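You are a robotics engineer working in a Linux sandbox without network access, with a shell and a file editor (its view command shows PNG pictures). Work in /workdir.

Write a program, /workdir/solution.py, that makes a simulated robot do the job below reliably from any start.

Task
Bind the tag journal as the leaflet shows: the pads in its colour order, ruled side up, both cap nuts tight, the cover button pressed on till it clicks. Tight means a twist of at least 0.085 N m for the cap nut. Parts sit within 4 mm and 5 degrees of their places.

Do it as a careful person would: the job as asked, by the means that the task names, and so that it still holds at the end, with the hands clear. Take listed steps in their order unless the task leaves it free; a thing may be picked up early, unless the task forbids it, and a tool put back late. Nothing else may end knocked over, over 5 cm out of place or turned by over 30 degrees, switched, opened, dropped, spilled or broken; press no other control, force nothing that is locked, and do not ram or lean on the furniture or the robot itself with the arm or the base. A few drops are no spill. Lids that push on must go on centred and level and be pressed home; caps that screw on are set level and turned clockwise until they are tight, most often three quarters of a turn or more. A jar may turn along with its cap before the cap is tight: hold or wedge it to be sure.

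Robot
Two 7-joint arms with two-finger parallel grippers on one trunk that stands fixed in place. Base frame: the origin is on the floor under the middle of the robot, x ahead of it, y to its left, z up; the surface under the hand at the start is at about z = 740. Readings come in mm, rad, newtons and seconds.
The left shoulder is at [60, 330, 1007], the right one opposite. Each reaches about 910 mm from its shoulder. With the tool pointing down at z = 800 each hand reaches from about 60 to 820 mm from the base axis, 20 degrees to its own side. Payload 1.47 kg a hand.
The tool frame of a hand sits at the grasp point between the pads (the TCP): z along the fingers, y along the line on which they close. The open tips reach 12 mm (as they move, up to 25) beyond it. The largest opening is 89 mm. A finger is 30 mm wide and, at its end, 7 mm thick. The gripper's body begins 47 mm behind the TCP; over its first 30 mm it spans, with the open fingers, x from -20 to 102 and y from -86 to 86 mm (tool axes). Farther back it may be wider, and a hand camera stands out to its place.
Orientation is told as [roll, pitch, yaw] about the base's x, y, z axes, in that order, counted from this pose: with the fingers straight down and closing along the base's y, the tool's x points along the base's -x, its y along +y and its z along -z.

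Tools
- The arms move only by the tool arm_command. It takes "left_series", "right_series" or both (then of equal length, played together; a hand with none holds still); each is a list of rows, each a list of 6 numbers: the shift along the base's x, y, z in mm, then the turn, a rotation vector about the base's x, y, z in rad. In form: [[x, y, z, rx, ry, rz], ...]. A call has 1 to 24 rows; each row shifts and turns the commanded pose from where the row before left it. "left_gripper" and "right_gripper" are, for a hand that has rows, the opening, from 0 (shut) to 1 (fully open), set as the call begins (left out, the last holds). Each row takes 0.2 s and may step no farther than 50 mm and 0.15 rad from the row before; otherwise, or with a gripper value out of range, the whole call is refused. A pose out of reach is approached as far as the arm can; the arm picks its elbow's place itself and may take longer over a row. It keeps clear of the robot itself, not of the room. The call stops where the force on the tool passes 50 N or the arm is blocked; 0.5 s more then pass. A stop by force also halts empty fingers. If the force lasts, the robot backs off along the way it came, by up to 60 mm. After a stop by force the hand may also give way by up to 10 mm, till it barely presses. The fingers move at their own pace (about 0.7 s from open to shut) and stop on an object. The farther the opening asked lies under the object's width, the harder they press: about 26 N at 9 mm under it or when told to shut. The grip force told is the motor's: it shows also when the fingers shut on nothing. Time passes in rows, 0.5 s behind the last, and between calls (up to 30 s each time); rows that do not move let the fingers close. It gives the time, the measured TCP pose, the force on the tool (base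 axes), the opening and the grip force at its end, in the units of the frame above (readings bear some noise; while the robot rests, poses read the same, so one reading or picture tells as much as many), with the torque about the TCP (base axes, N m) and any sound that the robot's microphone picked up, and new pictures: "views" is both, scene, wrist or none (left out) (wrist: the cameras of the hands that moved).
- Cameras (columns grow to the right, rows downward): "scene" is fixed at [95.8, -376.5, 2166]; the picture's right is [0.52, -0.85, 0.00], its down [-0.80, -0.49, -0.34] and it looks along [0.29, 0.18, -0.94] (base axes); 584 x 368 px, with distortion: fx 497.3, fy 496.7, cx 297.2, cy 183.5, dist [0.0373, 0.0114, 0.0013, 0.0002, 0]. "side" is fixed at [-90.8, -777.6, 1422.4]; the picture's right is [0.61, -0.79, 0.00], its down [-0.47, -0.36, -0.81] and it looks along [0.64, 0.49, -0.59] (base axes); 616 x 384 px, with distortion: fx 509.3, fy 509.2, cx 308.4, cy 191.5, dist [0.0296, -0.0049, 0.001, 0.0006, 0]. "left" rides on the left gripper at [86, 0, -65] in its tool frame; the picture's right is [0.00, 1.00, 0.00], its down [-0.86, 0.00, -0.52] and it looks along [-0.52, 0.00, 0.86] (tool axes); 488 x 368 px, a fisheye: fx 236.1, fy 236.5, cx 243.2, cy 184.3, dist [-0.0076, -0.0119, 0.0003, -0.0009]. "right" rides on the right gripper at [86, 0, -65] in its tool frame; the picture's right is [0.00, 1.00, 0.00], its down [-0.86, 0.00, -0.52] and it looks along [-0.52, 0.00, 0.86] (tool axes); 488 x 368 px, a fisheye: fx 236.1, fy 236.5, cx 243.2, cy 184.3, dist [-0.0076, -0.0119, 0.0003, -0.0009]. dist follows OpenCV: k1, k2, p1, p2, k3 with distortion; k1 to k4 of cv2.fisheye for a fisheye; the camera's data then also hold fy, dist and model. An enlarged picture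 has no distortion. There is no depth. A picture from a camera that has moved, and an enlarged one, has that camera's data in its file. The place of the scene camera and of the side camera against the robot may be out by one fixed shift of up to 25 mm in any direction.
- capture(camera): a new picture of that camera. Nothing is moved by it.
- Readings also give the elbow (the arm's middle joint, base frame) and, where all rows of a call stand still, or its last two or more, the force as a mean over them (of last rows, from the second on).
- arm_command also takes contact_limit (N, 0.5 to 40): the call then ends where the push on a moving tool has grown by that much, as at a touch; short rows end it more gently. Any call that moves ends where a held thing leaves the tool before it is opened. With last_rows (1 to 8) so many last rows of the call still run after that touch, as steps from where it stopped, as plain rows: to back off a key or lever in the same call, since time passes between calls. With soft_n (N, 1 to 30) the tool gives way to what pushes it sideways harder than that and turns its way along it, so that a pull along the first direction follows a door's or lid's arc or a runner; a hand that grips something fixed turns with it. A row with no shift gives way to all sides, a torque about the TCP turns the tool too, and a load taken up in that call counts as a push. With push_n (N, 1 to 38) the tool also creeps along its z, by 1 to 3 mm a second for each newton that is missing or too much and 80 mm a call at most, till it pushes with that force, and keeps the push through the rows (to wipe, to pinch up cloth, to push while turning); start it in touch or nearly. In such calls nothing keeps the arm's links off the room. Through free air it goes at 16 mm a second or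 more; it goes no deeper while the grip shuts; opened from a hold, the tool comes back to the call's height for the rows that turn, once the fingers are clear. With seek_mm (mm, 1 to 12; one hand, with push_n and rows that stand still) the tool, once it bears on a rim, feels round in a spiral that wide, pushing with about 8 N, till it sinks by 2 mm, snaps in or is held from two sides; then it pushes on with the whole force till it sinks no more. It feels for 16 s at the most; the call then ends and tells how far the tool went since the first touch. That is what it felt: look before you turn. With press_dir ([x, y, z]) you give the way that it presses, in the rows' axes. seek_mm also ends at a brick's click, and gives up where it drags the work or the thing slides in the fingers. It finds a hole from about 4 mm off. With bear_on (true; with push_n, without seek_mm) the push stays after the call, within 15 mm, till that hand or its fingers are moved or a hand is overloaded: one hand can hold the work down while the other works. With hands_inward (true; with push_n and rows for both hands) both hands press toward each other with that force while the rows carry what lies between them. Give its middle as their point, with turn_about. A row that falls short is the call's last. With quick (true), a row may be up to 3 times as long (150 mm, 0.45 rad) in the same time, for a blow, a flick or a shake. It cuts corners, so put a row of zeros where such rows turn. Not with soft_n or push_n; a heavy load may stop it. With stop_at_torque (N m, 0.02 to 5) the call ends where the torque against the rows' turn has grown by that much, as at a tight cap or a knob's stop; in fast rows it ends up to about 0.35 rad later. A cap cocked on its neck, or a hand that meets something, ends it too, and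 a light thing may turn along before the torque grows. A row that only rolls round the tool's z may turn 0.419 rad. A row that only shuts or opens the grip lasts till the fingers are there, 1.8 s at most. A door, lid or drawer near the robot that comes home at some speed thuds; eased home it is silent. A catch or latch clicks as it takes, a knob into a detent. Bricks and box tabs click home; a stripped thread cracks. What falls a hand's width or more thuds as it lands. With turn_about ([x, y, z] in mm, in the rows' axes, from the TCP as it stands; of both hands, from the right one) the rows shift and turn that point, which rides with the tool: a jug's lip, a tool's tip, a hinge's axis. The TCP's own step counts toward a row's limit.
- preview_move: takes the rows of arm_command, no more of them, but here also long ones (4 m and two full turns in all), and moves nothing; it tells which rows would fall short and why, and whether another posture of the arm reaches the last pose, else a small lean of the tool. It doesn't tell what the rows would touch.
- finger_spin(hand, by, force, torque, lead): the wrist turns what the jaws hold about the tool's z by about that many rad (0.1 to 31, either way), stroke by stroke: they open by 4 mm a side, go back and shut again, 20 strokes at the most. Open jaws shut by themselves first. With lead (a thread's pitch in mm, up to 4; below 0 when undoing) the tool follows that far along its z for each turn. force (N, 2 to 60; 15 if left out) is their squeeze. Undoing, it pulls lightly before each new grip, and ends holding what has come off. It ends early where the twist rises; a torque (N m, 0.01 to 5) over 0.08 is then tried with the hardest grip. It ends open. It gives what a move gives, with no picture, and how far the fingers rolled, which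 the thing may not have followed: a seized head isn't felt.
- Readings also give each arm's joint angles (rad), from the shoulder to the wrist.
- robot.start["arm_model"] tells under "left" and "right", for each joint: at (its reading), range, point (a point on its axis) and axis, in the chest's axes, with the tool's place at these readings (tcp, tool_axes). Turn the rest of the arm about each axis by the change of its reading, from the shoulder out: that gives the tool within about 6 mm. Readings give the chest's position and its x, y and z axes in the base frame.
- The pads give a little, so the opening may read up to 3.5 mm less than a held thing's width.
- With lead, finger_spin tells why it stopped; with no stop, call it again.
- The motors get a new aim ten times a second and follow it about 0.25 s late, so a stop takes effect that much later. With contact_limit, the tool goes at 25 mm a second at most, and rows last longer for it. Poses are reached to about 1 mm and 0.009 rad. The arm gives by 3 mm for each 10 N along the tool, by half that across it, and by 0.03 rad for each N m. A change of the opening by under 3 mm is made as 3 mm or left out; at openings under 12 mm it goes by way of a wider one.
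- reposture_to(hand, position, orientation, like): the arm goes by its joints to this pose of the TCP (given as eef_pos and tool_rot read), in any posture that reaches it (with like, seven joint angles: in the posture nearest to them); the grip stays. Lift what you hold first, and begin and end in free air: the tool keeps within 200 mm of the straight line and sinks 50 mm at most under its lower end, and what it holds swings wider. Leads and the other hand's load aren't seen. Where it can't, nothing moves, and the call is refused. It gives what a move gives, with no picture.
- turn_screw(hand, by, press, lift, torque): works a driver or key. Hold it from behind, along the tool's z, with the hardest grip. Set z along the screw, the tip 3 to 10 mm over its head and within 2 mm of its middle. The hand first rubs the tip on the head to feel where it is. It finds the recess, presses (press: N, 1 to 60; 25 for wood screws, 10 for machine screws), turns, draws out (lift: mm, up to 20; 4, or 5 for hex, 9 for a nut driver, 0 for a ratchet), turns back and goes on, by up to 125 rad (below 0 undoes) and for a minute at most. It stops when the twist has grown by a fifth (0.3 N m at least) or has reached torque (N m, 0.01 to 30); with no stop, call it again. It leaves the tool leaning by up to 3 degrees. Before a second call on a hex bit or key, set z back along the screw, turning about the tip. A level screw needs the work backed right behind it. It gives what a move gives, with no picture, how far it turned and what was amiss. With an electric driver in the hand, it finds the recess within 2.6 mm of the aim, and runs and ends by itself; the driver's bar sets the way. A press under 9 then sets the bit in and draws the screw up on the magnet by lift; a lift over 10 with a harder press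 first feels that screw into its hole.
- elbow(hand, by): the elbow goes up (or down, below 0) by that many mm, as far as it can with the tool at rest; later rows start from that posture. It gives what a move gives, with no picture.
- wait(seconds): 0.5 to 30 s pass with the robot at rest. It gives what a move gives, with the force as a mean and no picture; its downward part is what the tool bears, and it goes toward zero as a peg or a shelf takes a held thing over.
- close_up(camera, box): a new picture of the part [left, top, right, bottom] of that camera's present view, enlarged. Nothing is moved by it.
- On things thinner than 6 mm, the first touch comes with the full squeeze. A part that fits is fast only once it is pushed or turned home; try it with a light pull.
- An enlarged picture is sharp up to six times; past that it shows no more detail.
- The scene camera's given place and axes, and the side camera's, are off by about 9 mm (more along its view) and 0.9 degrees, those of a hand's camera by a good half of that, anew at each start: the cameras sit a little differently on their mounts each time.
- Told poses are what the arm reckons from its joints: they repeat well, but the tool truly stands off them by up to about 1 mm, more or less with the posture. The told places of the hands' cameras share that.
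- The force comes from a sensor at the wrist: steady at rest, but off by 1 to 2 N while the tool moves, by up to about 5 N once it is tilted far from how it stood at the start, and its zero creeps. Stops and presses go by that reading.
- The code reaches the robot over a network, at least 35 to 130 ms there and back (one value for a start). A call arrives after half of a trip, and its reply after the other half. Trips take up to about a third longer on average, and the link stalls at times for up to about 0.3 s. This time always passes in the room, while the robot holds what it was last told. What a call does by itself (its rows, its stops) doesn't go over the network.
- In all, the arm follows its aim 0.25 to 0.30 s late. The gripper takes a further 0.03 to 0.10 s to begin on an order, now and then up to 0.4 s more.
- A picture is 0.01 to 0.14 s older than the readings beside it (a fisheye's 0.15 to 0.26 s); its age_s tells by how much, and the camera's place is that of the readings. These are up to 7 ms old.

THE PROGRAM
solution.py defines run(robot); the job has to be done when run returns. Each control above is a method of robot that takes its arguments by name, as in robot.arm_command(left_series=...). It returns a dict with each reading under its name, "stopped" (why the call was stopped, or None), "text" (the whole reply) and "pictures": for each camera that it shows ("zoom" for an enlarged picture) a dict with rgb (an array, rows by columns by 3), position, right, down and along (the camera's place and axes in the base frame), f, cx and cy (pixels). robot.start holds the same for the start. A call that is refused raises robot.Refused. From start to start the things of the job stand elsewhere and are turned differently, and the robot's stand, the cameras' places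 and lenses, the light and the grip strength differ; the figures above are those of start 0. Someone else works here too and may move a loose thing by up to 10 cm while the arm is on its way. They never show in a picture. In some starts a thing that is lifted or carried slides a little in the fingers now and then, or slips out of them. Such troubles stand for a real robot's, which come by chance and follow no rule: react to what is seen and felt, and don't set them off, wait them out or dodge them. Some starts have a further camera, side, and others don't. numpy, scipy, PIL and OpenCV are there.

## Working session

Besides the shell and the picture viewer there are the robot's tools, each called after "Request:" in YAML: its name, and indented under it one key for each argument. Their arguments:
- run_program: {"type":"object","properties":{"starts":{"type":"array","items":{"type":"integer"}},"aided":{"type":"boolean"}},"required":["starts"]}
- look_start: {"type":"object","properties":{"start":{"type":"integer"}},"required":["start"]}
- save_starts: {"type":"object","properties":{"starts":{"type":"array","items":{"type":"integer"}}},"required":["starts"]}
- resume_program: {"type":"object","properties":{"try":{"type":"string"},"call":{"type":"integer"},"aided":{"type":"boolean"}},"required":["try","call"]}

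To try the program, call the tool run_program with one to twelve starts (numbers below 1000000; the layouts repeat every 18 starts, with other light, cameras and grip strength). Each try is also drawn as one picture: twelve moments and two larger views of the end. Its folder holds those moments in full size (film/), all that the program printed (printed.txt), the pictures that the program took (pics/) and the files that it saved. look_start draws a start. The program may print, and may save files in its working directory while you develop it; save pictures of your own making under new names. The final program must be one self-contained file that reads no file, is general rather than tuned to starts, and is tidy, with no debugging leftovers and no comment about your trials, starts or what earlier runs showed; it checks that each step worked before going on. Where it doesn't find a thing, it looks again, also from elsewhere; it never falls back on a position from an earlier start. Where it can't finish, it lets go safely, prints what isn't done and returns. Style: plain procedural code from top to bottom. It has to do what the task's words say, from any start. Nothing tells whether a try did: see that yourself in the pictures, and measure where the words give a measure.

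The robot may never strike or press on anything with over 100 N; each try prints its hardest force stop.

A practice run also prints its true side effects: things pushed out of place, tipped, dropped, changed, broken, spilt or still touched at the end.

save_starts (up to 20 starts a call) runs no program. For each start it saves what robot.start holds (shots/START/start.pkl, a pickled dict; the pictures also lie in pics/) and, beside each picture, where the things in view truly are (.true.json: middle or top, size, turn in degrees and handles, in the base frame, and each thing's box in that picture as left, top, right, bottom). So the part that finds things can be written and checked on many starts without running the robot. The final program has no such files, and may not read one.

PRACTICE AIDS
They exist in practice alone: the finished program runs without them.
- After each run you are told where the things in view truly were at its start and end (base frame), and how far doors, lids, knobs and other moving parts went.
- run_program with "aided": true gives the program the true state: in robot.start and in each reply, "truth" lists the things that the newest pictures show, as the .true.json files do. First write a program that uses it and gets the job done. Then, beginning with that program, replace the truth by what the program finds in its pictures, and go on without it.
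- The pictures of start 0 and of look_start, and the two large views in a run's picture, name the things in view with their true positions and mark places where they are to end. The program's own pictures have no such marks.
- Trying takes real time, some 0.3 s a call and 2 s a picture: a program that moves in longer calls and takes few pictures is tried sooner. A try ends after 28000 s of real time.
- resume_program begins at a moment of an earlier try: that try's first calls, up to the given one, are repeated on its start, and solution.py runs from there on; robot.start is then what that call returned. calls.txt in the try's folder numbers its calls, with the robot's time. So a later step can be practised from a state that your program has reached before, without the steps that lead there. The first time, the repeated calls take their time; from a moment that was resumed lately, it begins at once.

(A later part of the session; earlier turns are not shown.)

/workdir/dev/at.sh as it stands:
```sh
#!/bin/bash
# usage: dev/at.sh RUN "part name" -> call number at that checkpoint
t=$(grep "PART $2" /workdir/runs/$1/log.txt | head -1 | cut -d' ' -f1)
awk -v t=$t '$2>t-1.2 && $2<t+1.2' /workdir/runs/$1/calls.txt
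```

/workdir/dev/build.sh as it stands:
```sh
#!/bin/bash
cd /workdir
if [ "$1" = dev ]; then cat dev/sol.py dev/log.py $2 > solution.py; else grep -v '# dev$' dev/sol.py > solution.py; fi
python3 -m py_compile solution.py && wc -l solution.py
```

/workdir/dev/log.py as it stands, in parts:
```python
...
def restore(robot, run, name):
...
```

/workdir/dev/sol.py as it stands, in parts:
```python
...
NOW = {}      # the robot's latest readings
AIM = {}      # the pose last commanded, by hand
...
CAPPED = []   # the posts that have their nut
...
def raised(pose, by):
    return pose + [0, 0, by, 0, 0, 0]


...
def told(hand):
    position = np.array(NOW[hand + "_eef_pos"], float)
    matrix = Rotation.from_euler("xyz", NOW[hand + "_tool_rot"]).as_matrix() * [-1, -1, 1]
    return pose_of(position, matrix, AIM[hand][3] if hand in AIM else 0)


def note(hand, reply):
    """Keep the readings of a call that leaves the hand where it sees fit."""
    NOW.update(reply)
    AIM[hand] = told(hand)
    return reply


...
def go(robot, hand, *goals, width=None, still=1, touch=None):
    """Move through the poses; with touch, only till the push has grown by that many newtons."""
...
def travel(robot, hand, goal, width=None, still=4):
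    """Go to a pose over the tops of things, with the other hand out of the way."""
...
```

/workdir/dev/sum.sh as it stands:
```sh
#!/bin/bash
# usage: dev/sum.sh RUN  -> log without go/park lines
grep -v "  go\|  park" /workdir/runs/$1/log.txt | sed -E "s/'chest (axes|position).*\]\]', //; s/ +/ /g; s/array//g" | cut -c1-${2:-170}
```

```bash
cd /workdir && grep -h " stance " runs/02*/log.txt | awk '{print $3, $4}' | sort -k2 -n | tr '\n' ';' ; echo; for r in 029_start28 029_start31; do dev/sum.sh $r 150 | awk '/PART first/{on=1} on' | head -70; done
```

```text
0.01 -0.23;0.43 -0.21;0.01 -0.18;0.31 -0.17;0.01 -0.16;0.01 -0.16;0.01 -0.16;0.01 -0.12;0.01 -0.1;0.01 -0.09;0.01 -0.08;0.29 -0.08;0.01 -0.07;0.0 -0.05;0.0 -0.05;0.18 -0.02;0.09 -0.01;0.09 -0.0;0.09 0.0;0.09 0.0;0.1 -0.0;0.1 -0.0;0.1 0.0;0.09 0.01;0.1 0.01;0.01 0.02;0.01 0.03;0.01 0.03;0.02 0.03;0.0 0.04;0.01 0.04;0.01 0.05;0.01 0.05;0.0 0.06;0.0 0.06;0.0 0.06;0.0 0.06;0.0 0.06;0.0 0.06;0.0 0.07;0.01 0.07;0.0 0.08;0.0 0.08;0.0 0.08;0.0 0.08;0.0 0.08;0.01 0.08;0.01 0.08;0.0 0.09;0.0 0.09;0.0 0.09;0.01 0.09;0.01 0.09;0.01 0.09;0.01 0.09;0.01 0.09;0.0 0.1;0.0 0.1;0.0 0.1;0.0 0.1;0.01 0.1;0.01 0.1;0.01 0.1;0.01 0.1;0.0 0.11;0.0 0.11;0.0 0.11;0.0 0.11;0.0 0.11;0.01 0.11;0.01 0.11;0.01 0.12;0.0 0.13;0.0 0.31;0.0 0.32;0.0 0.32;0.0 0.34;0.01 0.34;0.01 0.34;0.01 0.34;0.01 0.35;0.01 0.36;0.01 0.37;0.01 0.39;0.0 0.48;
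944 PART first cap nut
952 square [ 565. -149.05 780.88 0. 0. 0. ] [ 565.1 -149.1 780.5 -0. -0. -0. ] 55.9 [1.5, -3.5, -0.4]
956 pin post [ 627.3 -130.51 813. ] 0.94 1.0
968 inspect first cap nut [793.56 94.14 748. ] [([794.56, 95.14, 748. , 0. ])]
972 blob 149.16 7.08
972 stance 0.0 0.11
972 measure nut [794.82 94.73 753.24 0. 0. 0. ] [1.]
972 grasp first cap nut 3.85 right [782.76 94.73 771.7 0. 0.9 0. ] False
989 pick nut right [782.76 94.73 771.7 0. 0.9 0. ] -0.2 13.5
995 aside right [440. 20. 767.44 -0.7 0.9 0. ] 4.06
1011 inspect first cap nut [448.92 11.93 748. ] [([448.92, 13.93, 748. , 0. ])]
1014 blob 142.8 6.94
1014 stance 0.01 -0.12
1014 measure nut [448.9 13.2 752.53 0. 0. 0. ] [0.76 0.76 0.75 0.75]
1014 grasp first cap nut 0.01 right [448.9 13.2 769.27 0.79 -0. 0. ] True
1021 pick nut right [448.9 13.2 769.27 0.79 -0. 0. ] -0.47 4.9
1024 SETBACK first cap nut the fingers did not close on it
1033 inspect first cap nut [448.9 13.2 748. ] [([473.9, 89.2, 748. , 0. ])]
1036 inspect first cap nut [473.9 89.2 748. ] [([474.9, 88.2, 748. , 0. ])]
1038 blob 145.58 7.19
1038 stance 0.01 -0.08
1038 measure nut [475.23 88.62 751.89 0. 0. 0. ] [0.72 0.73 0.73 0.65]
1038 grasp first cap nut 0.25 right [475.23 88.62 769.27 -0. -0. 0. ] True
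1047 pick nut right [475.23 88.62 769.27 -0. -0. 0. ] 0.03 14.0
1051 DROP nut [ 67.79 -16.46]
1052 SETBACK first cap nut forced drop
1060 inspect first cap nut [ 633.78 -165.24 815. ] [([ 683.78, -291.24, 748. , 0. ]), ([ 643.78, -181.24, 815. , 0. ])]
1063 inspect first cap nut [ 683.78 -291.24 748. ] [([ 680.78, -290.24, 748. , 0. ]), ([ 649.78, -155.24, 759. , 0. ])]
1066 blob 146.4 7.03
1066 stance 0.01 0.08
1066 measure nut [ 680.96 -290.57 752.69 0. 0. 0. ] [0.81 0.82 0.81 0.81]
1066 grasp first cap nut 0.01 right [ 680.96 -290.57 769.27 -0. -0. 0. ] True
1073 pick nut right [ 680.96 -290.57 769.27 -0. -0. 0. ] -0.07 13.5
1076 in hand nut [ -0.45 0.22 -16.44 -0. 0.01 -0. ] [-0.45 -0.3 -0.24 -0. 0.01 -0. ] [0.9]
1081 line up [ 0.63 -0.78 9.06] [-0. -0. 0.]
1083 lower 0.36 True
1125 spin [ 626.9 -131.5 840.5 -2.59 0.01 -0. ] ['fingers rolled: 12.008', 'strokes: 5']
1173 spin [ 626.3 -132.6 841.1 -2.02 -0. -0.01] ['fingers rolled: 12.008', 'strokes: 5']
1221 spin [ 626.7 -132.8 841.1 -1.46 -0.01 0.01] ['fingers rolled: 12.008', 'strokes: 5']
1247 spin [ 626.5 -131.3 845.7 -0.17 0. 0. ] ['fingers rolled: 1.484', 'strokes: 2', 'stopped: the grip shut on nothing']
1249 seated nut [-0.32 -2.21 0.39 0. 0. 0. ] 0.95 []
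1249 SETBACK first cap nut it is not down and tight
1258 inspect first cap nut [ 627.3 -130.51 815. ] [([ 626.3 , -134.51, 815. , 0. ]), ([ 649.3 , -187.51, 759. , 0. ])]
1260 blob 172.7 12.65
1272 inspect first cap nut [793.56 94.14 748. ] []
1280 inspect first cap nut [ 683.57 -290.39 748. ] []
1284 inspect first cap nut [ 489.11 -110.7 759. ] [([ 482.11, -183.7 , 759. , 0. ])]
1286 inspect first cap nut [ 482.11 -183.7 759. ] [([ 483.11, -162.7 , 759. , 0. ]), ([ 496.11, -185.7 , 759. , 0. ])]
1288 inspect first cap nut [ 483.11 -162.7 759. ] [([ 484.11, -161.7 , 759. , 0. ]), ([ 483.11, -136.7 , 759. , 0. ])]
1291 blob 290.62 15.02
1294 inspect first cap nut [ 617.48 -188.9 759. ] [([ 625.48, -130.9 , 815. , 0. ]), ([ 515.48, -186.9 , 759. , 0. ])]
1296 inspect first cap nut [ 625.48 -130.9 815. ] [([ 625.48, -134.9 , 815. , 0. ]), ([ 649.48, -187.9 , 759. , 0. ])]
1298 blob 171.78 12.69
1301 inspect first cap nut [ 482.11 -161.7 759. ] [([ 483.11, -161.7 , 759. , 0. ]), ([ 483.11, -137.7 , 759. , 0. ])]
1304 blob 290.82 14.99
1343 inspect first cap nut [742.55 -62.49 748. ] [([743.55, -63.49, 748. , 0. ])]
1346 blob 180.96 8.62
1346 stance 0.09 0.01
1346 ends 129 178
1346 grasp first cap nut inf left [734.38 -58.54 766.27 2.6 -0. 0. ] False
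1346 SETBACK first cap nut it is out of reach
1356 inspect first cap nut [742.95 -63.69 748. ] [([742.95, -63.69, 748. , 0. ])]
1358 blob 180.0 8.59
1358 stance 0.1 0.01
1358 ends 126 176
1358 grasp first cap nut inf left [734.03 -58.66 766.27 2.59 -0. 0. ] False
1358 SETBACK first cap nut it is out of reach
1370 inspect first cap nut [742.55 -63.89 748. ] [([742.55, -63.89, 748. , 0. ])]
1373 blob 180.08 8.59
1373 stance 0.09 0.0
847 PART first cap nut
854 square [ 666.32 -150.58 780.88 0. 0. 0. ] [ 666.5 -150.4 782.1 0. -0. -0. ] 57.4 [-0.8, -0.4, 3.0]
858 pin post [ 728.35 -132.12 813. ] 0.96 1.0
864 inspect first cap nut [ 783.03 -329.08 748. ] [([ 782.03, -329.08, 748. , 0. ])]
867 blob 143.8 6.99
867 stance 0.01 0.11
867 measure nut [ 782.44 -328.78 752.92 0. 0. 0. ] [0.89]
867 grasp first cap nut 2.6 right [ 782.84 -328.78 772.57 -0. 0.3 0. ] False
874 pick nut right [ 782.84 -328.78 772.57 -0. 0.3 0. ] -0.07 14.1
880 aside right [ 520. -220. 768.57 1.4 0.3 0. ] 3.73
892 inspect first cap nut [ 519.92 -220.35 748. ] [([ 519.92, -220.35, 748. , 0. ])]
895 blob 141.28 6.9
895 stance 0.0 -0.05
895 measure nut [ 520.16 -220.78 751.89 0. 0. 0. ] [1.]
895 grasp first cap nut 0.0 right [ 520.16 -220.78 769.27 0.26 -0. 0. ] True
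903 pick nut right [ 520.16 -220.78 769.27 0.26 -0. 0. ] -0.47 13.7
906 DROP nut [ 15.42 -39.57]
907 SETBACK first cap nut forced drop
917 inspect first cap nut [ 682.61 -190.07 759. ] [([ 688.61, -188.07, 759. , 0. ]), ([ 614.61, -186.07, 759. , 0. ])]
920 blob 190.96 8.13
920 stance 0.01 0.35
920 measure nut [ 687.8 -188. 789.82 0. 0. 0. ] [0.8 0.82 0.8 0.77]
920 grasp first cap nut 5.34 right [ 687.8 -199. 806.09 1.57 -0. 0. ] False
929 pick nut right [ 687.8 -199. 806.09 1.57 -0. 0. ] 0.01 5.7
931 SETBACK first cap nut the fingers did not close on it
941 inspect first cap nut [ 687.8 -188. 759. ] [([ 687.8, -189. , 759. , 0. ]), ([ 614.8, -186. , 759. , 0. ])]
944 blob 194.92 8.13
944 stance 0.01 0.39
944 measure nut [ 688.65 -187.43 782.06 0. 0. 0. ] [0.77 0.78 0.8 0.82]
944 grasp first cap nut 8.57 right [ 688.65 -198.43 798.33 1.57 -0. 0. ] False
953 pick nut right [ 688.65 -198.43 798.33 1.57 -0. 0. ] -0.03 5.3
955 SETBACK first cap nut the fingers did not close on it
964 inspect first cap nut [ 688.65 -187.43 759. ] [([ 688.65, -188.43, 759. , 0. ]), ([ 614.65, -185.43, 759. , 0. ])]
966 blob 194.92 8.24
966 stance 0.0 0.32
966 measure nut [ 688.68 -187.26 788.38 0. 0. 0. ] [0.79 0.82 0.79 0.79]
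966 grasp first cap nut 11.93 right [ 688.68 -198.26 804.64 1.57 -0. 0. ] False
976 pick nut right [ 688.68 -198.26 804.64 1.57 -0. 0. ] 0.96 5.7
978 SETBACK first cap nut the fingers did not close on it
986 inspect first cap nut [ 688.68 -187.26 759. ] [([ 688.68, -188.26, 759. , 0. ]), ([ 614.68, -185.26, 759. , 0. ])]
989 blob 192.0 8.15
989 stance 0.0 0.31
989 measure nut [ 688.68 -186.79 784.15 0. 0. 0. ] [0.75 0.82 0.77 0.84]
989 grasp first cap nut 14.65 right [ 688.68 -197.79 800.42 1.57 -0. 0. ] False
998 pick nut right [ 688.68 -197.79 800.42 1.57 -0. 0. ] 1.08 5.7
1001 SETBACK first cap nut the fingers did not close on it
1011 inspect first cap nut [ 688.68 -186.79 759. ] [([ 688.68, -188.79, 759. , 0. ]), ([ 614.68, -185.79, 759. , 0. ])]
1014 blob 193.52 8.15
1014 stance 0.01 0.37
1014 measure nut [ 688.32 -187.19 785.06 0. 0. 0. ] [0.72 0.77 0.7 0.77]
1014 grasp first cap nut 17.77 right [ 688.32 -198.19 801.32 1.57 -0. 0. ] False
1023 pick nut right [ 688.32 -198.19 801.32 1.57 -0. 0. ] -0.02 5.3
1025 SETBACK first cap nut the fingers did not close on it
1035 inspect first cap nut [ 688.32 -187.19 759. ] [([ 688.32, -189.19, 759. , 0. ]), ([ 614.32, -185.19, 759. , 0. ])]
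1038 blob 194.02 8.18
1038 stance 0.01 0.34
1038 measure nut [ 688.63 -187.01 784.45 0. 0. 0. ] [0.8 0.82 0.77 0.84]
1038 grasp first cap nut 20.46 right [ 688.63 -198.01 800.72 1.57 -0. 0. ] False
1047 pick nut right [ 688.63 -198.01 800.72 1.57 -0. 0. ] -0.02 5.3
1050 SETBACK first cap nut the fingers did not close on it
1058 inspect first cap nut [ 688.63 -187.01 759. ] [([ 689.63, -189.01, 759. , 0. ]), ([ 615.63, -185.01, 759. , 0. ])]
1061 blob 195.08 8.14
1061 stance 0.01 0.34
1061 measure nut [ 688.82 -186.94 786.58 0. 0. 0. ] [0.68 0.7 0.7 0.75]
1061 grasp first cap nut 23.8 right [ 688.82 -197.94 802.85 1.57 -0. 0. ] False
1070 pick nut right [ 688.82 -197.94 802.85 1.57 -0. 0. ] 0.35 5.7
1072 SETBACK first cap nut the fingers did not close on it
1081 inspect first cap nut [ 688.82 -186.94 759. ] [([ 688.82, -188.94, 759. , 0. ]), ([ 614.82, -185.94, 759. , 0. ])]
1084 blob 191.4 8.08
1084 stance 0.0 0.34
```

```bash
cd /workdir && for r in runs/026_start2[1678] runs/026_start3[45]; do echo $r; grep -A0 " spin \|seated nut\| lower " $r/log.txt | tail -14 | sed -E 's/ +/ /g' | cut -c1-190 | grep -v "lower -"; done
```

```text
runs/026_start21
--
779 spin [ 627.8 -217.8 838.6 -2.57 -0. -0.01] ['chest axes: [[1.0, 0.0, 0.0], [0.0, 1.0, 0.0], [0.0, 0.0, 1.0]]', 'fingers rolled: 12.008', 'strokes: 5']
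--
826 spin [ 628.3 -218.2 837. -2.01 0.01 -0.01] ['chest axes: [[1.0, 0.0, 0.0], [0.0, 1.0, 0.0], [0.0, 0.0, 1.0]]', 'fingers rolled: 12.008', 'strokes: 5']
--
873 spin [ 627. -218. 834.9 -1.44 -0.01 -0.01] ['chest axes: [[1.0, 0.0, 0.0], [0.0, 1.0, 0.0], [0.0, 0.0, 1.0]]', 'fingers rolled: 12.008', 'strokes: 5']
--
890 spin [ 628.2 -217.7 834.9 -2.25 0. 0. ] ['fingers rolled: 1.257', 'strokes: 3', 'stopped: the twist at the wrist rose to the torque asked for']
--
892 seated nut [-0.31 0.27 -1.22 0. 0. 0. ] 1.0 [0.12]
--
--
runs/026_start26
--
886 lower 0.07 True
--
936 spin [ 627. -117.7 841.6 0.56 -0.01 0. ] ['chest axes: [[1.0, 0.0, 0.0], [0.0, 1.0, 0.0], [0.0, 0.0, 1.0]]', 'fingers rolled: 12.008', 'strokes: 6']
--
976 spin [ 626.4 -116.4 839.8 -2.02 -0.01 -0.01] ['chest axes: [[1.0, 0.0, 0.0], [0.0, 1.0, 0.0], [0.0, 0.0, 1.0]]', 'fingers rolled: 12.008', 'strokes: 5']
--
1022 spin [ 626.6 -117.8 838.4 -1.46 -0. -0.01] ['chest axes: [[1.0, 0.0, 0.0], [0.0, 1.0, 0.0], [0.0, 0.0, 1.0]]', 'fingers rolled: 12.008', 'strokes: 5']
--
1046 spin [ 627. -117.2 838. -0.05 -0.01 -0.01] ['fingers rolled: 2.391', 'strokes: 3', 'stopped: the twist at the wrist rose to the torque asked for']
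--
1048 seated nut [-0.1 -0.09 -0.68 0. 0. 0. ] 0.97 [0.12]
--
runs/026_start27
--
830 spin [ 627.9 -218.8 837.9 -2.58 -0. -0.01] ['chest axes: [[1.0, 0.0, 0.0], [0.0, 1.0, 0.0], [0.0, 0.0, 1.0]]', 'fingers rolled: 12.008', 'strokes: 5']
--
877 spin [ 628. -218.3 837. -2.03 0.01 -0.01] ['chest axes: [[1.0, 0.0, 0.0], [0.0, 1.0, 0.0], [0.0, 0.0, 1.0]]', 'fingers rolled: 12.008', 'strokes: 5']
--
925 spin [ 627.5 -217.9 835.8 -1.47 0.01 0.01] ['chest axes: [[1.0, 0.0, 0.0], [0.0, 1.0, 0.0], [0.0, 0.0, 1.0]]', 'fingers rolled: 12.008', 'strokes: 5']
--
943 spin [ 628. -218.1 835.6 -2.43 0. -0. ] ['fingers rolled: 1.047', 'strokes: 3', 'stopped: it turns too hard, or the strokes slip, at about 0.11 N m']
--
956 spin [ 627.2 -218.5 835.5 -2.62 -0.01 -0. ] ['fingers rolled: 0.017', 'strokes: 2', 'stopped: the twist at the wrist rose to the torque asked for']
--
957 seated nut [-0.46 0.7 -1.52 0. 0. 0. ] 0.97 [0.11, 0.12]
--
runs/026_start28
--
836 lower 0.91 True
--
878 spin [ 626.4 -167.7 842.2 -2.58 -0.01 0. ] ['chest axes: [[1.0, 0.0, 0.0], [0.0, 1.0, 0.0], [0.0, 0.0, 1.0]]', 'fingers rolled: 12.008', 'strokes: 5']
--
926 spin [ 626.4 -167.8 840.6 -2.02 -0. -0. ] ['chest axes: [[1.0, 0.0, 0.0], [0.0, 1.0, 0.0], [0.0, 0.0, 1.0]]', 'fingers rolled: 12.008', 'strokes: 5']
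--
974 spin [ 626.7 -168.2 841.1 -1.46 0.01 -0.01] ['chest axes: [[1.0, 0.0, 0.0], [0.0, 1.0, 0.0], [0.0, 0.0, 1.0]]', 'fingers rolled: 12.008', 'strokes: 5']
--
998 spin [ 626.6 -168.9 840.4 -0.23 -0. 0. ] ['fingers rolled: 1.484', 'strokes: 3', 'stopped: the twist at the wrist rose to the torque asked for']
--
999 seated nut [-0.27 -1.31 0.46 0. 0. 0. ] 0.92 [0.12]
--
1052 lower 1.8 True
runs/026_start34
--
--
741 spin [ 626.2 -168.7 840. -2.58 0.01 -0.01] ['chest axes: [[1.0, 0.0, 0.0], [0.0, 1.0, 0.0], [0.0, 0.0, 1.0]]', 'fingers rolled: 12.008', 'strokes: 5']
--
788 spin [ 626.7 -168.5 838.5 -2.02 -0. -0.01] ['chest axes: [[1.0, 0.0, 0.0], [0.0, 1.0, 0.0], [0.0, 0.0, 1.0]]', 'fingers rolled: 12.008', 'strokes: 5']
--
836 spin [ 626.9 -169.2 837.1 -1.46 -0. -0.01] ['chest axes: [[1.0, 0.0, 0.0], [0.0, 1.0, 0.0], [0.0, 0.0, 1.0]]', 'fingers rolled: 12.008', 'strokes: 5']
--
859 spin [ 626.5 -167.7 836.8 -0.44 0. -0. ] ['fingers rolled: 1.641', 'strokes: 4', 'stopped: the twist at the wrist rose to the torque asked for']
--
861 seated nut [-0.07 -0.22 -2.25 0. 0. 0. ] 0.93 [0.12]
--
runs/026_start35
--
--
754 spin [ 627. -217.5 839.7 -2.58 -0.01 0. ] ['chest axes: [[1.0, 0.0, 0.0], [0.0, 1.0, 0.0], [0.0, 0.0, 1.0]]', 'fingers rolled: 12.008', 'strokes: 5']
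--
802 spin [ 628. -217.2 837.4 -2.01 -0.01 -0. ] ['chest axes: [[1.0, 0.0, 0.0], [0.0, 1.0, 0.0], [0.0, 0.0, 1.0]]', 'fingers rolled: 12.008', 'strokes: 5']
--
851 spin [ 626.6 -217.4 835.9 -1.46 -0.01 -0. ] ['chest axes: [[1.0, 0.0, 0.0], [0.0, 1.0, 0.0], [0.0, 0.0, 1.0]]', 'fingers rolled: 12.008', 'strokes: 5']
--
874 spin [ 627.7 -217.4 835.4 -0.29 -0. -0. ] ['fingers rolled: 1.623', 'strokes: 4', 'stopped: the twist at the wrist rose to the torque asked for']
--
876 seated nut [-0.1 -0.24 -1.41 0. 0. 0. ] 0.98 [0.12]
--
```

```bash
cd /workdir && sed -n '/^1076 in hand/,/^1249 SETBACK/p' runs/029_start28/log.txt | sed -E 's/ +/ /g' | cut -c1-200; grep -n "finger_spin" runs/029_start28/calls.txt | cut -c1-200
```

```text
1076 in hand nut [ -0.45 0.22 -16.44 -0. 0.01 -0. ] [-0.45 -0.3 -0.24 -0. 0.01 -0. ] [0.9]
1077 go right [ 627.4 -130.1 849.8 0. -0. 0. ] [ 0.09 0.58 0.31 1.61 -0.2 0.98 0.46] 13.5 [0.3, -1.3, -0.7] None []
1078 go right [ 627.4 -130.2 849.9 0. -0. 0. ] [ 0.09 0.58 0.31 1.61 -0.2 0.98 0.46] 13.5 [0.3, -1.3, -0.8] None []
1079 go right [ 628. -131. 848.6 -0.01 -0. 0. ] [ 0.09 0.58 0.31 1.61 -0.2 0.98 0.47] 13.5 [0.3, -1.2, -0.7] None []
1080 go right [ 627.5 -130.1 849.7 0. -0. 0. ] [ 0.09 0.58 0.31 1.61 -0.2 0.98 0.46] 13.5 [0.2, -1.5, -1.1] None []
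1081 go right [ 628.2 -131.3 849.5 -0. -0. 0. ] [ 0.09 0.58 0.31 1.61 -0.2 0.98 0.46] 13.5 [0.2, -1.6, -0.9] None []
1081 line up [ 0.63 -0.78 9.06] [-0. -0. 0.]
1083 go right [ 627.6 -131.8 840.8 0. -0. 0. ] [ 0.09 0.59 0.3 1.62 -0.21 0.96 0.46] 13.5 [0.4, -2.3, -0.1] stopped in row 3 (right hand): the force on the tool changed by as much as was asked; the co
1083 lower 0.36 True
1084 go right [ 627.7 -130.4 840.6 0. -0. 0. ] [ 0.09 0.59 0.3 1.62 -0.21 0.96 0.46] 21.9 [0.2, -1.6, -0.6] None []
1085 go right [ 627.7 -130.4 840.6 0. -0. 0. ] [ 0.09 0.59 0.3 1.62 -0.21 0.96 0.46] 21.9 [0.3, -1.5, -0.7] None []
1125 spin [ 626.9 -131.5 840.5 -2.59 0.01 -0. ] ['chest axes: [[1.0, 0.0, 0.0], [0.0, 1.0, 0.0], [0.0, 0.0, 1.0]]', 'fingers rolled: 12.008', 'strokes: 5']
1126 go right [ 627.2 -130. 840.8 -2.59 -0. 0. ] [ 0.6 0.59 -0.32 1.63 0.22 0.95 2.79] 21.9 [0.5, -1.7, -0.8] None []
1173 spin [ 626.3 -132.6 841.1 -2.02 -0. -0.01] ['chest axes: [[1.0, 0.0, 0.0], [0.0, 1.0, 0.0], [0.0, 0.0, 1.0]]', 'fingers rolled: 12.008', 'strokes: 5']
1174 go right [ 627.5 -130.6 840.8 -2.02 -0.01 -0. ] [ 0.57 0.59 -0.29 1.63 0.21 0.95 2.23] 21.9 [0.5, -1.4, -0.9] None []
1221 spin [ 626.7 -132.8 841.1 -1.46 -0.01 0.01] ['chest axes: [[1.0, 0.0, 0.0], [0.0, 1.0, 0.0], [0.0, 0.0, 1.0]]', 'fingers rolled: 12.008', 'strokes: 5']
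1222 go right [ 626.6 -130.4 841. -1.46 -0.01 0. ] [ 0.5 0.57 -0.2 1.63 0.14 0.95 1.71] 21.9 [0.1, -1.4, -0.6] None []
1247 spin [ 626.5 -131.3 845.7 -0.17 0. 0. ] ['fingers rolled: 1.484', 'strokes: 2', 'stopped: the grip shut on nothing']
1249 go right [ 627.7 -130.5 839.7 -0.17 -0. 0. ] [ 0.31 0.57 0.03 1.63 -0.02 0.94 0.52] 25.9 [0.0, -1.4, -0.7] None []
1249 seated nut [-0.32 -2.21 0.39 0. 0. 0. ] 0.95 []
1249 SETBACK first cap nut it is not down and tight
655:655 1125.0 s finger_spin
657:657 1173.3 s finger_spin
659:659 1221.0 s finger_spin
661:661 1247.3 s finger_spin
```

```bash
cd /workdir && cat dev/x_resume.py; dev/at.sh 026_start28 "button"; cat > dev/x_tight.py <<'E'
def run(robot):
    todo = restore(robot, "026_start28", "button")
    for post, plan in zip(CAPPED, ([(-1, .05), (-1, .07), (-1, .085), (-1, .1), (-1, .12), (-1, .15)], [(2, .09), (2, .12), (2, .15), (2, .2), (2, .3), (2, .5), (2, 1.0)])):
        pose = np.r_[post[:2], 836.5, 0, 0, 0]
        travel(robot, "right", raised(pose, 20), 22)
        for by, torque in plan:
            go(robot, "right", np.r_[pose[:3], AIM["right"][3], 0, 0], width=22, still=3)
            r = note("right", robot.finger_spin(hand="right", by=by, force=15, torque=torque, lead=0.8 * np.sign(by)))
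            print(by, torque, told("right").round(2), r["right_wrist_torque"], r["right_width"], r["text"].split("\n")[-4:])
        go(robot, "right", width=24, still=3)
        go(robot, "right", raised(AIM["right"], 40))
E
dev/build.sh dev dev/x_tight.py
```

```text
def run_from(robot, run, name, only=99):
    todo = restore(robot, run, name)
    for hand in SHOULDERS: note(hand, robot.start)
    try:
        for part in todo[:only]:
            checkpoint([part])
            pin = persist(robot, part[0], find_target, part[1])
            persist(robot, part[0], fit_part, part, pin)
        clear_hands(robot, "end")
    except Setback as e:
        print("not done", e)
451 999.3 s arm_command
452 999.4 s close_up
1143 solution.py
```

```bash
cd /workdir && grep -n "PART" runs/026_start28/log.txt | tail -4; tail -45 runs/026_start28/calls.txt | tr '\n' ';'
```

```text
411:480 PART strip
466:558 PART first cap nut
525:797 PART second cap nut
563:999 PART button
442 837.0 s arm_command;443 838.0 s arm_command;444 878.0 s finger_spin;445 879.0 s arm_command;446 926.0 s finger_spin;447 927.0 s arm_command;448 974.5 s finger_spin;449 975.5 s arm_command;450 997.7 s finger_spin;451 999.3 s arm_command;452 999.4 s close_up;453 1002.4 s arm_command;454 1002.5 s close_up;455 1007.0 s arm_command;456 1007.1 s capture;457 1009.8 s arm_command;458 1009.8 s capture;459 1014.7 s arm_command;460 1014.7 s capture;461 1014.8 s close_up;462 1017.5 s arm_command;463 1020.3 s arm_command;464 1021.9 s arm_command;465 1026.0 s arm_command;466 1028.2 s arm_command;467 1029.2 s arm_command;468 1030.6 s arm_command;469 1032.0 s arm_command;470 1033.2 s arm_command;471 1035.2 s reposture_to;472 1039.4 s arm_command;473 1039.5 s capture;474 1039.6 s close_up;475 1042.0 s arm_command;476 1044.8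 s arm_command;477 1046.4 s arm_command;478 1049.8 s arm_command;479 1050.8 s arm_command;480 1052.1 s arm_command;481 1054.3 s arm_command;482 1055.3 s arm_command;483 1057.2 s arm_command;484 1058.4 s arm_command;485 1059.8 s arm_command;486 1062.5 s reposture_to;
```

Request:
resume_program:
  try: "026_start28"
  call: 452
  aided: true

```text
start 28: the program ran to its end; ended at 1205 s after 33 calls; force stops 0; side effects: none; picture: runs/030_start28/film.png
truly, at the start (base frame, mm): paper pad middle [541.0, 174.0, 757.0], turned -87.0 degrees; paper pad middle [463.0, -358.0, 757.0], turned -95.0 degrees; paper pad middle [558.0, -1.0, 757.0], turned -85.0 degrees; paper pad middle [534.0, 262.0, 757.0], turned -87.0 degrees; paper pad middle [449.0, -534.0, 757.0], turned -95.0 degrees; paper pad middle [472.0, -271.0, 757.0], turned -93.0 degrees; paper pad middle [548.0, 87.0, 757.0], turned -87.0 degrees; cover board middle [455.0, -446.0, 758.0], turned -95.0 degrees; binding strip middle [669.0, 184.0, 756.0], turned -95.0 degrees; cap nut middle [794.0, 95.0, 747.0], turned -79.0 degrees; cap nut middle [681.0, -290.0, 747.0], turned -100.0 degrees; cover button middle [802.0, -484.0, 746.0], turned -20.0 degrees; back board middle [565.0, -150.0, 783.0], turned -90.0 degrees; paper rest middle [543.0, 130.0, 747.0], turned -86.0 degrees; fittings board middle [666.0, 149.0, 747.0], turned -95.0 degrees; paper rest middle [456.0, -402.0, 747.0], turned -95.0 degrees
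truly, at the end (base frame, mm): paper pad middle [565.0, -149.0, 759.0], turned -91.0 degrees; paper pad middle [565.0, -150.0, 765.0], turned -91.0 degrees; paper pad middle [565.0, -149.0, 771.0], turned -91.0 degrees; paper pad middle [565.0, -149.0, 777.0], turned -91.0 degrees; paper pad middle [566.0, -149.0, 783.0], turned -91.0 degrees; paper pad middle [565.0, -149.0, 789.0], turned -91.0 degrees; paper pad middle [565.0, -148.0, 795.0], turned -92.0 degrees; cover board middle [565.0, -148.0, 802.0], turned -92.0 degrees; binding strip middle [627.0, -150.0, 804.0], turned -92.0 degrees; cap nut middle [627.0, -132.0, 814.0], turned 103.0 degrees; cap nut middle [626.0, -168.0, 814.0], turned -124.0 degrees; cover button middle [802.0, -484.0, 746.0], turned -20.0 degrees; back board middle [565.0, -150.0, 783.0], turned -90.0 degrees; leaflet middle [872.0, -192.0, 873.0], turned -85.0 degrees; paper rest middle [456.0, -402.0, 747.0], turned -95.0 degrees; fittings board middle [697.0, -450.0, 743.0], turned -90.0 degrees
0.  ] [0.23, 0.07, -0.01] 21.9 ['chest position: [0.1, -0.0, 1007.0]', 'chest axes: [[1.0, 0.0, 0.0], [0.0, 1.0, 0.0], [0.0, 0.0, 1.0]]', 'fingers rolled: -0.995', 'strokes: 2']
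-1 0.1 [ 627.2  -131.    837.2     2.15   -0.      0.  ] [0.25, 0.04, 0.0] 21.9 ['chest position: [0.1, -0.0, 1007.0]', 'chest axes: [[1.0, 0.0, 0.0], [0.0, 1.0, 0.0], [0.0, 0.0, 1.0]]', 'fingers rolled: -0.995', 'strokes: 1']
-1 0.12 [ 626.1  -131.8   836.8     3.15   -0.     -0.  ] [0.22, 0.03, -0.01] 21.9 ['chest position: [0.1, -0.0, 1007.0]', 'chest axes: [[1.0, 0.0, 0.0], [0.0, 1.0, 0.0], [0.0, 0.0, 1.0]]', 'fingers rolled: -0.995', 'strokes: 1']
-1 0.15 [ 626.1  -132.2   836.2     3.36   -0.     -0.  ] [0.25, 0.03, -0.01] 21.9 ['chest position: [0.1, -0.0, 1007.0]', 'chest axes: [[1.0, 0.0, 0.0], [0.0, 1.0, 0.0], [0.0, 0.0, 1.0]]', 'fingers rolled: -0.995', 'strokes: 1']
2 0.09 [ 625.8  -167.3   836.3    -0.19   -0.      0.  ] [0.22, 0.01, -0.01] 21.9 ['chest axes: [[1.0, 0.0, 0.0], [0.0, 1.0, 0.0], [0.0, 0.0, 1.0]]', 'fingers rolled: 0.017', 'strokes: 2', 'stopped: the twist at the wrist rose to the torque asked for']
2 0.12 [ 626.9  -167.5   836.1    -0.26   -0.     -0.  ] [0.21, 0.03, -0.01] 21.9 ['chest axes: [[1.0, 0.0, 0.0], [0.0, 1.0, 0.0], [0.0, 0.0, 1.0]]', 'fingers rolled: 0.017', 'strokes: 2', 'stopped: the twist at the wrist rose to the torque asked for']
2 0.15 [ 627.6  -167.3   836.3    -2.26    0.      0.  ] [0.19, 0.05, 0.0] 21.9 ['chest position: [0.1, -0.0, 1007.0]', 'chest axes: [[1.0, 0.0, 0.0], [0.0, 1.0, 0.0], [0.0, 0.0, 1.0]]', 'fingers rolled: 2.007', 'strokes: 2']
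2 0.2 [ 626.3  -168.7   836.5    -2.14   -0.01    0.  ] [0.19, 0.06, 0.0] 21.9 ['chest position: [0.1, -0.0, 1007.0]', 'chest axes: [[1.0, 0.0, 0.0], [0.0, 1.0, 0.0], [0.0, 0.0, 1.0]]', 'fingers rolled: 2.007', 'strokes: 3']
2 0.3 [ 627.   -168.1   837.3    -2.03   -0.01   -0.01] [0.22, 0.04, -0.02] 21.9 ['chest position: [0.1, -0.0, 1007.0]', 'chest axes: [[1.0, 0.0, 0.0], [0.0, 1.0, 0.0], [0.0, 0.0, 1.0]]', 'fingers rolled: 2.007', 'strokes: 3']
2 0.5 [ 627.1  -168.9   836.     -1.91   -0.      0.  ] [0.25, 0.01, 0.01] 21.9 ['chest position: [0.1, -0.0, 1007.0]', 'chest axes: [[1.0, 0.0, 0.0], [0.0, 1.0, 0.0], [0.0, 0.0, 1.0]]', 'fingers rolled: 2.007', 'strokes: 3']
2 1.0 [ 626.6  -168.4   837.1    -2.85   -0.      0.  ] [0.23, 0.05, 0.0] 21.6 ['chest position: [0.1, -0.0, 1007.0]', 'chest axes: [[1.0, 0.0, 0.0], [0.0, 1.0, 0.0], [0.0, 0.0, 1.0]]', 'fingers rolled: 2.007', 'strokes: 2']
```

```bash
cd /workdir && cat runs/030_start28/printed.txt | sed -E "s/'chest [a-z]+: [^']*', //g; s/ +/ /g" | cut -c1-200; ls runs/030_start28
```

```text
-1 0.05 [ 627. -131.7 836.8 0.06 0. 0. ] [0.22, 0.09, -0.01] 21.9 ['fingers rolled: -0.017', 'strokes: 2', 'stopped: the twist at the wrist rose to the torque asked for']
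-1 0.07 [ 627. -131.7 836.8 0.12 0. 0. ] [0.24, 0.02, -0.01] 21.9 ['fingers rolled: -0.017', 'strokes: 2', 'stopped: the twist at the wrist rose to the torque asked for']
-1 0.085 [ 628. -131.2 836.5 1.15 0. 0. ] [0.23, 0.07, -0.01] 21.9 ['fingers rolled: -0.995', 'strokes: 2']
-1 0.1 [ 627.2 -131. 837.2 2.15 -0. 0. ] [0.25, 0.04, 0.0] 21.9 ['fingers rolled: -0.995', 'strokes: 1']
-1 0.12 [ 626.1 -131.8 836.8 3.15 -0. -0. ] [0.22, 0.03, -0.01] 21.9 ['fingers rolled: -0.995', 'strokes: 1']
-1 0.15 [ 626.1 -132.2 836.2 3.36 -0. -0. ] [0.25, 0.03, -0.01] 21.9 ['fingers rolled: -0.995', 'strokes: 1']
2 0.09 [ 625.8 -167.3 836.3 -0.19 -0. 0. ] [0.22, 0.01, -0.01] 21.9 ['fingers rolled: 0.017', 'strokes: 2', 'stopped: the twist at the wrist rose to the torque asked for']
2 0.12 [ 626.9 -167.5 836.1 -0.26 -0. -0. ] [0.21, 0.03, -0.01] 21.9 ['fingers rolled: 0.017', 'strokes: 2', 'stopped: the twist at the wrist rose to the torque asked for']
2 0.15 [ 627.6 -167.3 836.3 -2.26 0. 0. ] [0.19, 0.05, 0.0] 21.9 ['fingers rolled: 2.007', 'strokes: 2']
2 0.2 [ 626.3 -168.7 836.5 -2.14 -0.01 0. ] [0.19, 0.06, 0.0] 21.9 ['fingers rolled: 2.007', 'strokes: 3']
2 0.3 [ 627. -168.1 837.3 -2.03 -0.01 -0.01] [0.22, 0.04, -0.02] 21.9 ['fingers rolled: 2.007', 'strokes: 3']
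2 0.5 [ 627.1 -168.9 836. -1.91 -0. 0. ] [0.25, 0.01, 0.01] 21.9 ['fingers rolled: 2.007', 'strokes: 3']
2 1.0 [ 626.6 -168.4 837.1 -2.85 -0. 0. ] [0.23, 0.05, 0.0] 21.6 ['fingers rolled: 2.007', 'strokes: 2']
calls.txt
film
film.png
log.txt
pics
printed.txt
solution.py
```

```bash
cd /workdir && cat > dev/x_tight.py <<'E'
def nuts(robot):
    t = robot.capture(camera="right")["truth"]
    return [(x["centre"], x["yaw"]) for x in t if x["name"] == "cap nut"]
def run(robot):
    todo = restore(robot, "026_start28", "button")
    for post, plan in zip(CAPPED, ([1] * 8 + [-1] * 26, [-1] * 10)):
        pose = np.r_[post[:2], 836.5, 0, 0, 0]
        travel(robot, "right", raised(pose, 20), 22)
        print(nuts(robot))
        go(robot, "right", pose, width=22, still=3)
        zero = NOW["right_wrist_torque"][2]
        go(robot, "right", width=0, still=5)
        print("zero", zero, NOW["right_wrist_torque"], NOW["right_wrist_force"], NOW["right_grip_force"], NOW["right_width"])
        for k, s in enumerate(plan):
            r = robot.arm_command(right_series=[[0, 0, 0, 0, 0, s * 0.03]] + [[0.0] * 6] * 3)
            NOW.update(r)
            print(s, told("right")[3].round(3), r["right_wrist_torque"][2], r["right_wrist_force"], nuts(robot) if k % 3 == 1 else "", [l for l in r["text"].split("\n") if "heard" in l])
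        note("right", NOW)
        go(robot, "right", width=24, still=3)
        go(robot, "right", raised(AIM["right"], 40))
    print(r["text"])
E
dev/build.sh dev dev/x_tight.py
```

```text
1153 solution.py
```

Request:
resume_program:
  try: "026_start28"
  call: 452
  aided: true

```text
start 28: the program ran to its end; ended at 1078 s after 70 calls; force stops 0; side effects: none; picture: runs/031_start28/film.png
truly, at the start (base frame, mm): paper pad middle [541.0, 174.0, 757.0], turned -87.0 degrees; paper pad middle [463.0, -358.0, 757.0], turned -95.0 degrees; paper pad middle [558.0, -1.0, 757.0], turned -85.0 degrees; paper pad middle [534.0, 262.0, 757.0], turned -87.0 degrees; paper pad middle [449.0, -534.0, 757.0], turned -95.0 degrees; paper pad middle [472.0, -271.0, 757.0], turned -93.0 degrees; paper pad middle [548.0, 87.0, 757.0], turned -87.0 degrees; cover board middle [455.0, -446.0, 758.0], turned -95.0 degrees; binding strip middle [669.0, 184.0, 756.0], turned -95.0 degrees; cap nut middle [794.0, 95.0, 747.0], turned -79.0 degrees; cap nut middle [681.0, -290.0, 747.0], turned -100.0 degrees; cover button middle [802.0, -484.0, 746.0], turned -20.0 degrees; back board middle [565.0, -150.0, 783.0], turned -90.0 degrees; paper rest middle [543.0, 130.0, 747.0], turned -86.0 degrees; fittings board middle [666.0, 149.0, 747.0], turned -95.0 degrees; paper rest middle [456.0, -402.0, 747.0], turned -95.0 degrees
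truly, at the end (base frame, mm): paper pad middle [565.0, -148.0, 759.0], turned -90.0 degrees; paper pad middle [565.0, -149.0, 765.0], turned -90.0 degrees; paper pad middle [565.0, -148.0, 771.0], turned -91.0 degrees; paper pad middle [566.0, -148.0, 777.0], turned -90.0 degrees; paper pad middle [566.0, -148.0, 783.0], turned -90.0 degrees; paper pad middle [565.0, -148.0, 789.0], turned -91.0 degrees; paper pad middle [566.0, -148.0, 795.0], turned -91.0 degrees; cover board middle [565.0, -148.0, 802.0], turned -91.0 degrees; binding strip middle [627.0, -149.0, 804.0], turned -91.0 degrees; cap nut middle [627.0, -131.0, 814.0], turned -135.0 degrees; cap nut middle [627.0, -167.0, 814.0], turned -117.0 degrees; cover button middle [802.0, -484.0, 746.0], turned -20.0 degrees; back board middle [565.0, -149.0, 783.0], turned -90.0 degrees; leaflet middle [872.0, -192.0, 873.0], turned -85.0 degrees; paper rest middle [456.0, -402.0, 747.0], turned -95.0 degrees; fittings board middle [697.0, -450.0, 743.0], turned -90.0 degrees
2, 0.0]  []
-1 -0.089 0.04 [1.7, -3.6, -0.8]  []
-1 -0.118 0.04 [1.6, -3.6, -0.8] [([626.0, -130.0, 814.0], -133.0), ([626.0, -166.0, 814.0], -116.0)] []
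-1 -0.147 0.04 [0.0, -2.4, -0.7]  []
-1 -0.176 0.04 [-1.1, -3.4, 0.0]  []
-1 -0.208 0.02 [0.5, -3.2, -0.7] [([627.0, -130.0, 814.0], -134.0), ([627.0, -166.0, 814.0], -116.0)] []
-1 -0.239 0.04 [0.5, -2.8, -1.0]  []
-1 -0.271 0.04 [1.3, -3.5, -0.9]  []
-1 -0.297 0.04 [-0.7, -4.3, -0.3] [([627.0, -130.0, 814.0], -134.0), ([627.0, -166.0, 814.0], -116.0)] []
-1 -0.329 0.02 [-1.4, -3.8, -0.3]  []
-1 -0.358 0.01 [0.2, -3.3, -0.7]  []
-1 -0.388 0.01 [0.3, -2.9, -0.9] [([627.0, -131.0, 814.0], -134.0), ([627.0, -167.0, 814.0], -116.0)] []
-1 -0.421 0.02 [1.2, -3.8, -0.7]  []
-1 -0.445 0.03 [-1.1, -3.8, 0.0]  []
-1 -0.48 0.04 [-0.1, -2.6, -0.7] [([627.0, -131.0, 814.0], -134.0), ([627.0, -167.0, 814.0], -116.0)] []
-1 -0.508 0.04 [-0.1, -2.8, -1.1]  []
-1 -0.535 0.04 [0.3, -2.6, -0.9]  []
[([627.0, -131.0, 814.0], -135.0), ([627.0, -167.0, 814.0], -116.0)]
zero -0.01 [0.22, 0.03, 0.0] [0.5, -3.4, -0.8] 27.9 14.0
-1 -0.029 0.03 [1.0, -3.7, -0.4]  []
-1 -0.06 0.04 [0.3, -2.6, -0.8] [([627.0, -131.0, 814.0], -135.0), ([627.0, -167.0, 814.0], -116.0)] []
-1 -0.093 0.02 [-1.4, -3.6, -0.5]  []
-1 -0.119 0.01 [1.1, -3.7, -0.3]  []
-1 -0.15 0.03 [0.3, -2.5, -0.6] [([627.0, -131.0, 814.0], -135.0), ([627.0, -167.0, 814.0], -116.0)] []
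-1 -0.179 0.03 [0.5, -2.3, -0.6]  []
-1 -0.208 0.04 [-1.2, -3.3, -0.1]  []
-1 -0.241 0.06 [0.2, -2.8, -0.5] [([627.0, -131.0, 814.0], -135.0), ([627.0, -167.0, 814.0], -116.0)] []
-1 -0.266 0.05 [0.4, -2.1, -0.6]  []
-1 -0.301 0.04 [0.4, -2.8, -0.6]  []
time_s: 1075.6
left_eef_pos: [380.2, 540.2, 1020.3]
left_tool_rot: [0.002, -0.001, 3.136]
left_wrist_force: [-0.1, 0.5, 0.0]
left_mean force: [-0.13, 0.52, -0.15]
left_wrist_torque: [-0.08, -0.02, -0.01]
left_width: 88.8
left_grip_force: 0.0
left_joint angles: [-0.527, -0.319, -0.047, 2.21, -0.016, 1.253, -0.572]
left_elbow: [21.9, 311.1, 1301.9]
right_eef_pos: [626.5, -167.7, 836.3]
right_tool_rot: [-0.004, 0.0, 2.841]
right_wrist_force: [0.4, -2.8, -0.6]
right_mean force: [0.67, -3.02, -0.61]
right_wrist_torque: [0.2, -0.02, 0.04]
right_width: 13.5
right_grip_force: 27.9
right_joint angles: [0.288, 0.538, -0.012, 1.695, 0.012, 0.908, 0.571]
right_elbow: [246.9, -274.9, 1232.1]
right joints allow a turn about the tool's z of: [2.967, -4.189]
chest position: [0.1, -0.0, 1007.0]
chest axes: [[1.0, 0.0, 0.0], [0.0, 1.0, 0.0], [0.0, 0.0, 1.0]]
```

```bash
cd /workdir && cat runs/031_start28/printed.txt | sed -E "s/ +/ /g; s/\.0\b//g" | cut -c1-150
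```

```text
[([627, -132, 814], -128), ([626, -168, 814], -116)]
zero 0 [0.11, 0.01, 0] [0.3, -3.2, -0.6] 28.2 14
1 0.03 -0.01 [0.1, -2.6, -0.5] []
1 0.058 -0.02 [0.2, -2.4, -0.7] [([627, -131, 814], -127), ([627, -167, 814], -116)] []
1 0.087 -0.05 [0.6, -3, -0.6] []
1 0.117 -0.02 [0.5, -3, -0.7] []
1 0.149 -0.03 [0.2, -2.9, -0.7] [([627, -131, 814], -126), ([627, -167, 814], -116)] []
1 0.179 -0.03 [1.2, -3.9, -0.7] []
1 0.205 -0.04 [-0.6, -3.5, 0.1] []
1 0.24 -0.02 [0.1, -3, -0.7] [([627, -131, 814], -123), ([627, -167, 814], -115)] []
-1 0.213 0.02 [1.5, -3.6, -0.7] []
-1 0.18 0.04 [0.5, -3, -0.4] []
-1 0.154 0.02 [0.5, -2.7, -0.7] [([627, -131, 814], -124), ([627, -167, 814], -116)] []
-1 0.123 0.03 [1.5, -3.7, -0.8] []
-1 0.093 0.03 [0.7, -2.7, -0.7] []
-1 0.061 0.03 [1.8, -3.4, -0.7] [([627, -131, 814], -128), ([627, -167, 814], -116)] []
-1 0.029 -0.02 [0.7, -2.8, -0.7] []
-1 0.004 0.04 [0.4, -2.2, -1] []
-1 -0.03 0.05 [1.6, -3.5, -0.9] [([626, -131, 814], -132), ([626, -167, 814], -116)] []
-1 -0.058 0.05 [-1.3, -3.2, 0] []
-1 -0.089 0.04 [1.7, -3.6, -0.8] []
-1 -0.118 0.04 [1.6, -3.6, -0.8] [([626, -130, 814], -133), ([626, -166, 814], -116)] []
-1 -0.147 0.04 [0, -2.4, -0.7] []
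-1 -0.176 0.04 [-1.1, -3.4, 0] []
-1 -0.208 0.02 [0.5, -3.2, -0.7] [([627, -130, 814], -134), ([627, -166, 814], -116)] []
-1 -0.239 0.04 [0.5, -2.8, -1] []
-1 -0.271 0.04 [1.3, -3.5, -0.9] []
-1 -0.297 0.04 [-0.7, -4.3, -0.3] [([627, -130, 814], -134), ([627, -166, 814], -116)] []
-1 -0.329 0.02 [-1.4, -3.8, -0.3] []
-1 -0.358 0.01 [0.2, -3.3, -0.7] []
-1 -0.388 0.01 [0.3, -2.9, -0.9] [([627, -131, 814], -134), ([627, -167, 814], -116)] []
-1 -0.421 0.02 [1.2, -3.8, -0.7] []
-1 -0.445 0.03 [-1.1, -3.8, 0] []
-1 -0.48 0.04 [-0.1, -2.6, -0.7] [([627, -131, 814], -134), ([627, -167, 814], -116)] []
-1 -0.508 0.04 [-0.1, -2.8, -1.1] []
-1 -0.535 0.04 [0.3, -2.6, -0.9] []
[([627, -131, 814], -135), ([627, -167, 814], -116)]
zero -0.01 [0.22, 0.03, 0] [0.5, -3.4, -0.8] 27.9 14
-1 -0.029 0.03 [1, -3.7, -0.4] []
-1 -0.06 0.04 [0.3, -2.6, -0.8] [([627, -131, 814], -135), ([627, -167, 814], -116)] []
-1 -0.093 0.02 [-1.4, -3.6, -0.5] []
-1 -0.119 0.01 [1.1, -3.7, -0.3] []
-1 -0.15 0.03 [0.3, -2.5, -0.6] [([627, -131, 814], -135), ([627, -167, 814], -116)] []
-1 -0.179 0.03 [0.5, -2.3, -0.6] []
-1 -0.208 0.04 [-1.2, -3.3, -0.1] []
-1 -0.241 0.06 [0.2, -2.8, -0.5] [([627, -131, 814], -135), ([627, -167, 814], -116)] []
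-1 -0.266 0.05 [0.4, -2.1, -0.6] []
-1 -0.301 0.04 [0.4, -2.8, -0.6] []
time_s: 1075.6
left_eef_pos: [380.2, 540.2, 1020.3]
left_tool_rot: [0.002, -0.001, 3.136]
left_wrist_force: [-0.1, 0.5, 0]
left_mean force: [-0.13, 0.52, -0.15]
left_wrist_torque: [-0.08, -0.02, -0.01]
left_width: 88.8
left_grip_force: 0
left_joint angles: [-0.527, -0.319, -0.047, 2.21, -0.016, 1.253, -0.572]
left_elbow: [21.9, 311.1, 1301.9]
right_eef_pos: [626.5, -167.7, 836.3]
right_tool_rot: [-0.004, 0, 2.841]
right_wrist_force: [0.4, -2.8, -0.6]
right_mean force: [0.67, -3.02, -0.61]
right_wrist_torque: [0.2, -0.02, 0.04]
right_width: 13.5
right_grip_force: 27.9
right_joint angles: [0.288, 0.538, -0.012, 1.695, 0.012, 0.908, 0.571]
right_elbow: [246.9, -274.9, 1232.1]
right joints allow a turn about the tool's z of: [2.967, -4.189]
chest position: [0.1, -0, 1007]
chest axes: [[1, 0, 0], [0, 1, 0], [0, 0, 1]]
```

```bash
cd /workdir && cat > dev/x_tight.py <<'E'
def nuts(robot):
    t = robot.capture(camera="right")["truth"]
    return [(x["yaw"]) for x in t if x["name"] in ("cap nut", "binding strip")]
def run(robot):
    todo = restore(robot, "026_start28", "button")
    up = [(2, t, 15) for t in (.02, .03, .04, .05, .06, .07, .08, .09, .1, .11, .12, .13, .14)]
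    down = [(-0.5, t, 15) for t in (.05, .06, .07, .08, .09, .1, .11, .12)]
    for post, plan in zip(CAPPED[::-1], (down + up + [(2, .2, 60), (2, .2, 60)] + down,)):
        pose = np.r_[post[:2], 836.5, 0, 0, 0]
        travel(robot, "right", raised(pose, 20), 22)
        print(nuts(robot))
        loose = False
        for by, torque, force in plan:
            if by < 0 and loose: continue
            go(robot, "right", np.r_[pose[:3], 0, 0, 0], width=22, still=3)
            r = note("right", robot.finger_spin(hand="right", by=by, force=force, torque=torque, lead=0.8 * np.sign(by)))
            loose = by < 0 and not r["stopped"]
            if loose:
                print("  ", nuts(robot))
                note("right", robot.finger_spin(hand="right", by=-1, force=force, lead=-0.8))
            print(by, torque, nuts(robot), r["text"].split("\n")[-3:])
        go(robot, "right", width=24, still=3)
        go(robot, "right", raised(AIM["right"], 40))
E
dev/build.sh dev dev/x_tight.py
```

```text
1155 solution.py
```

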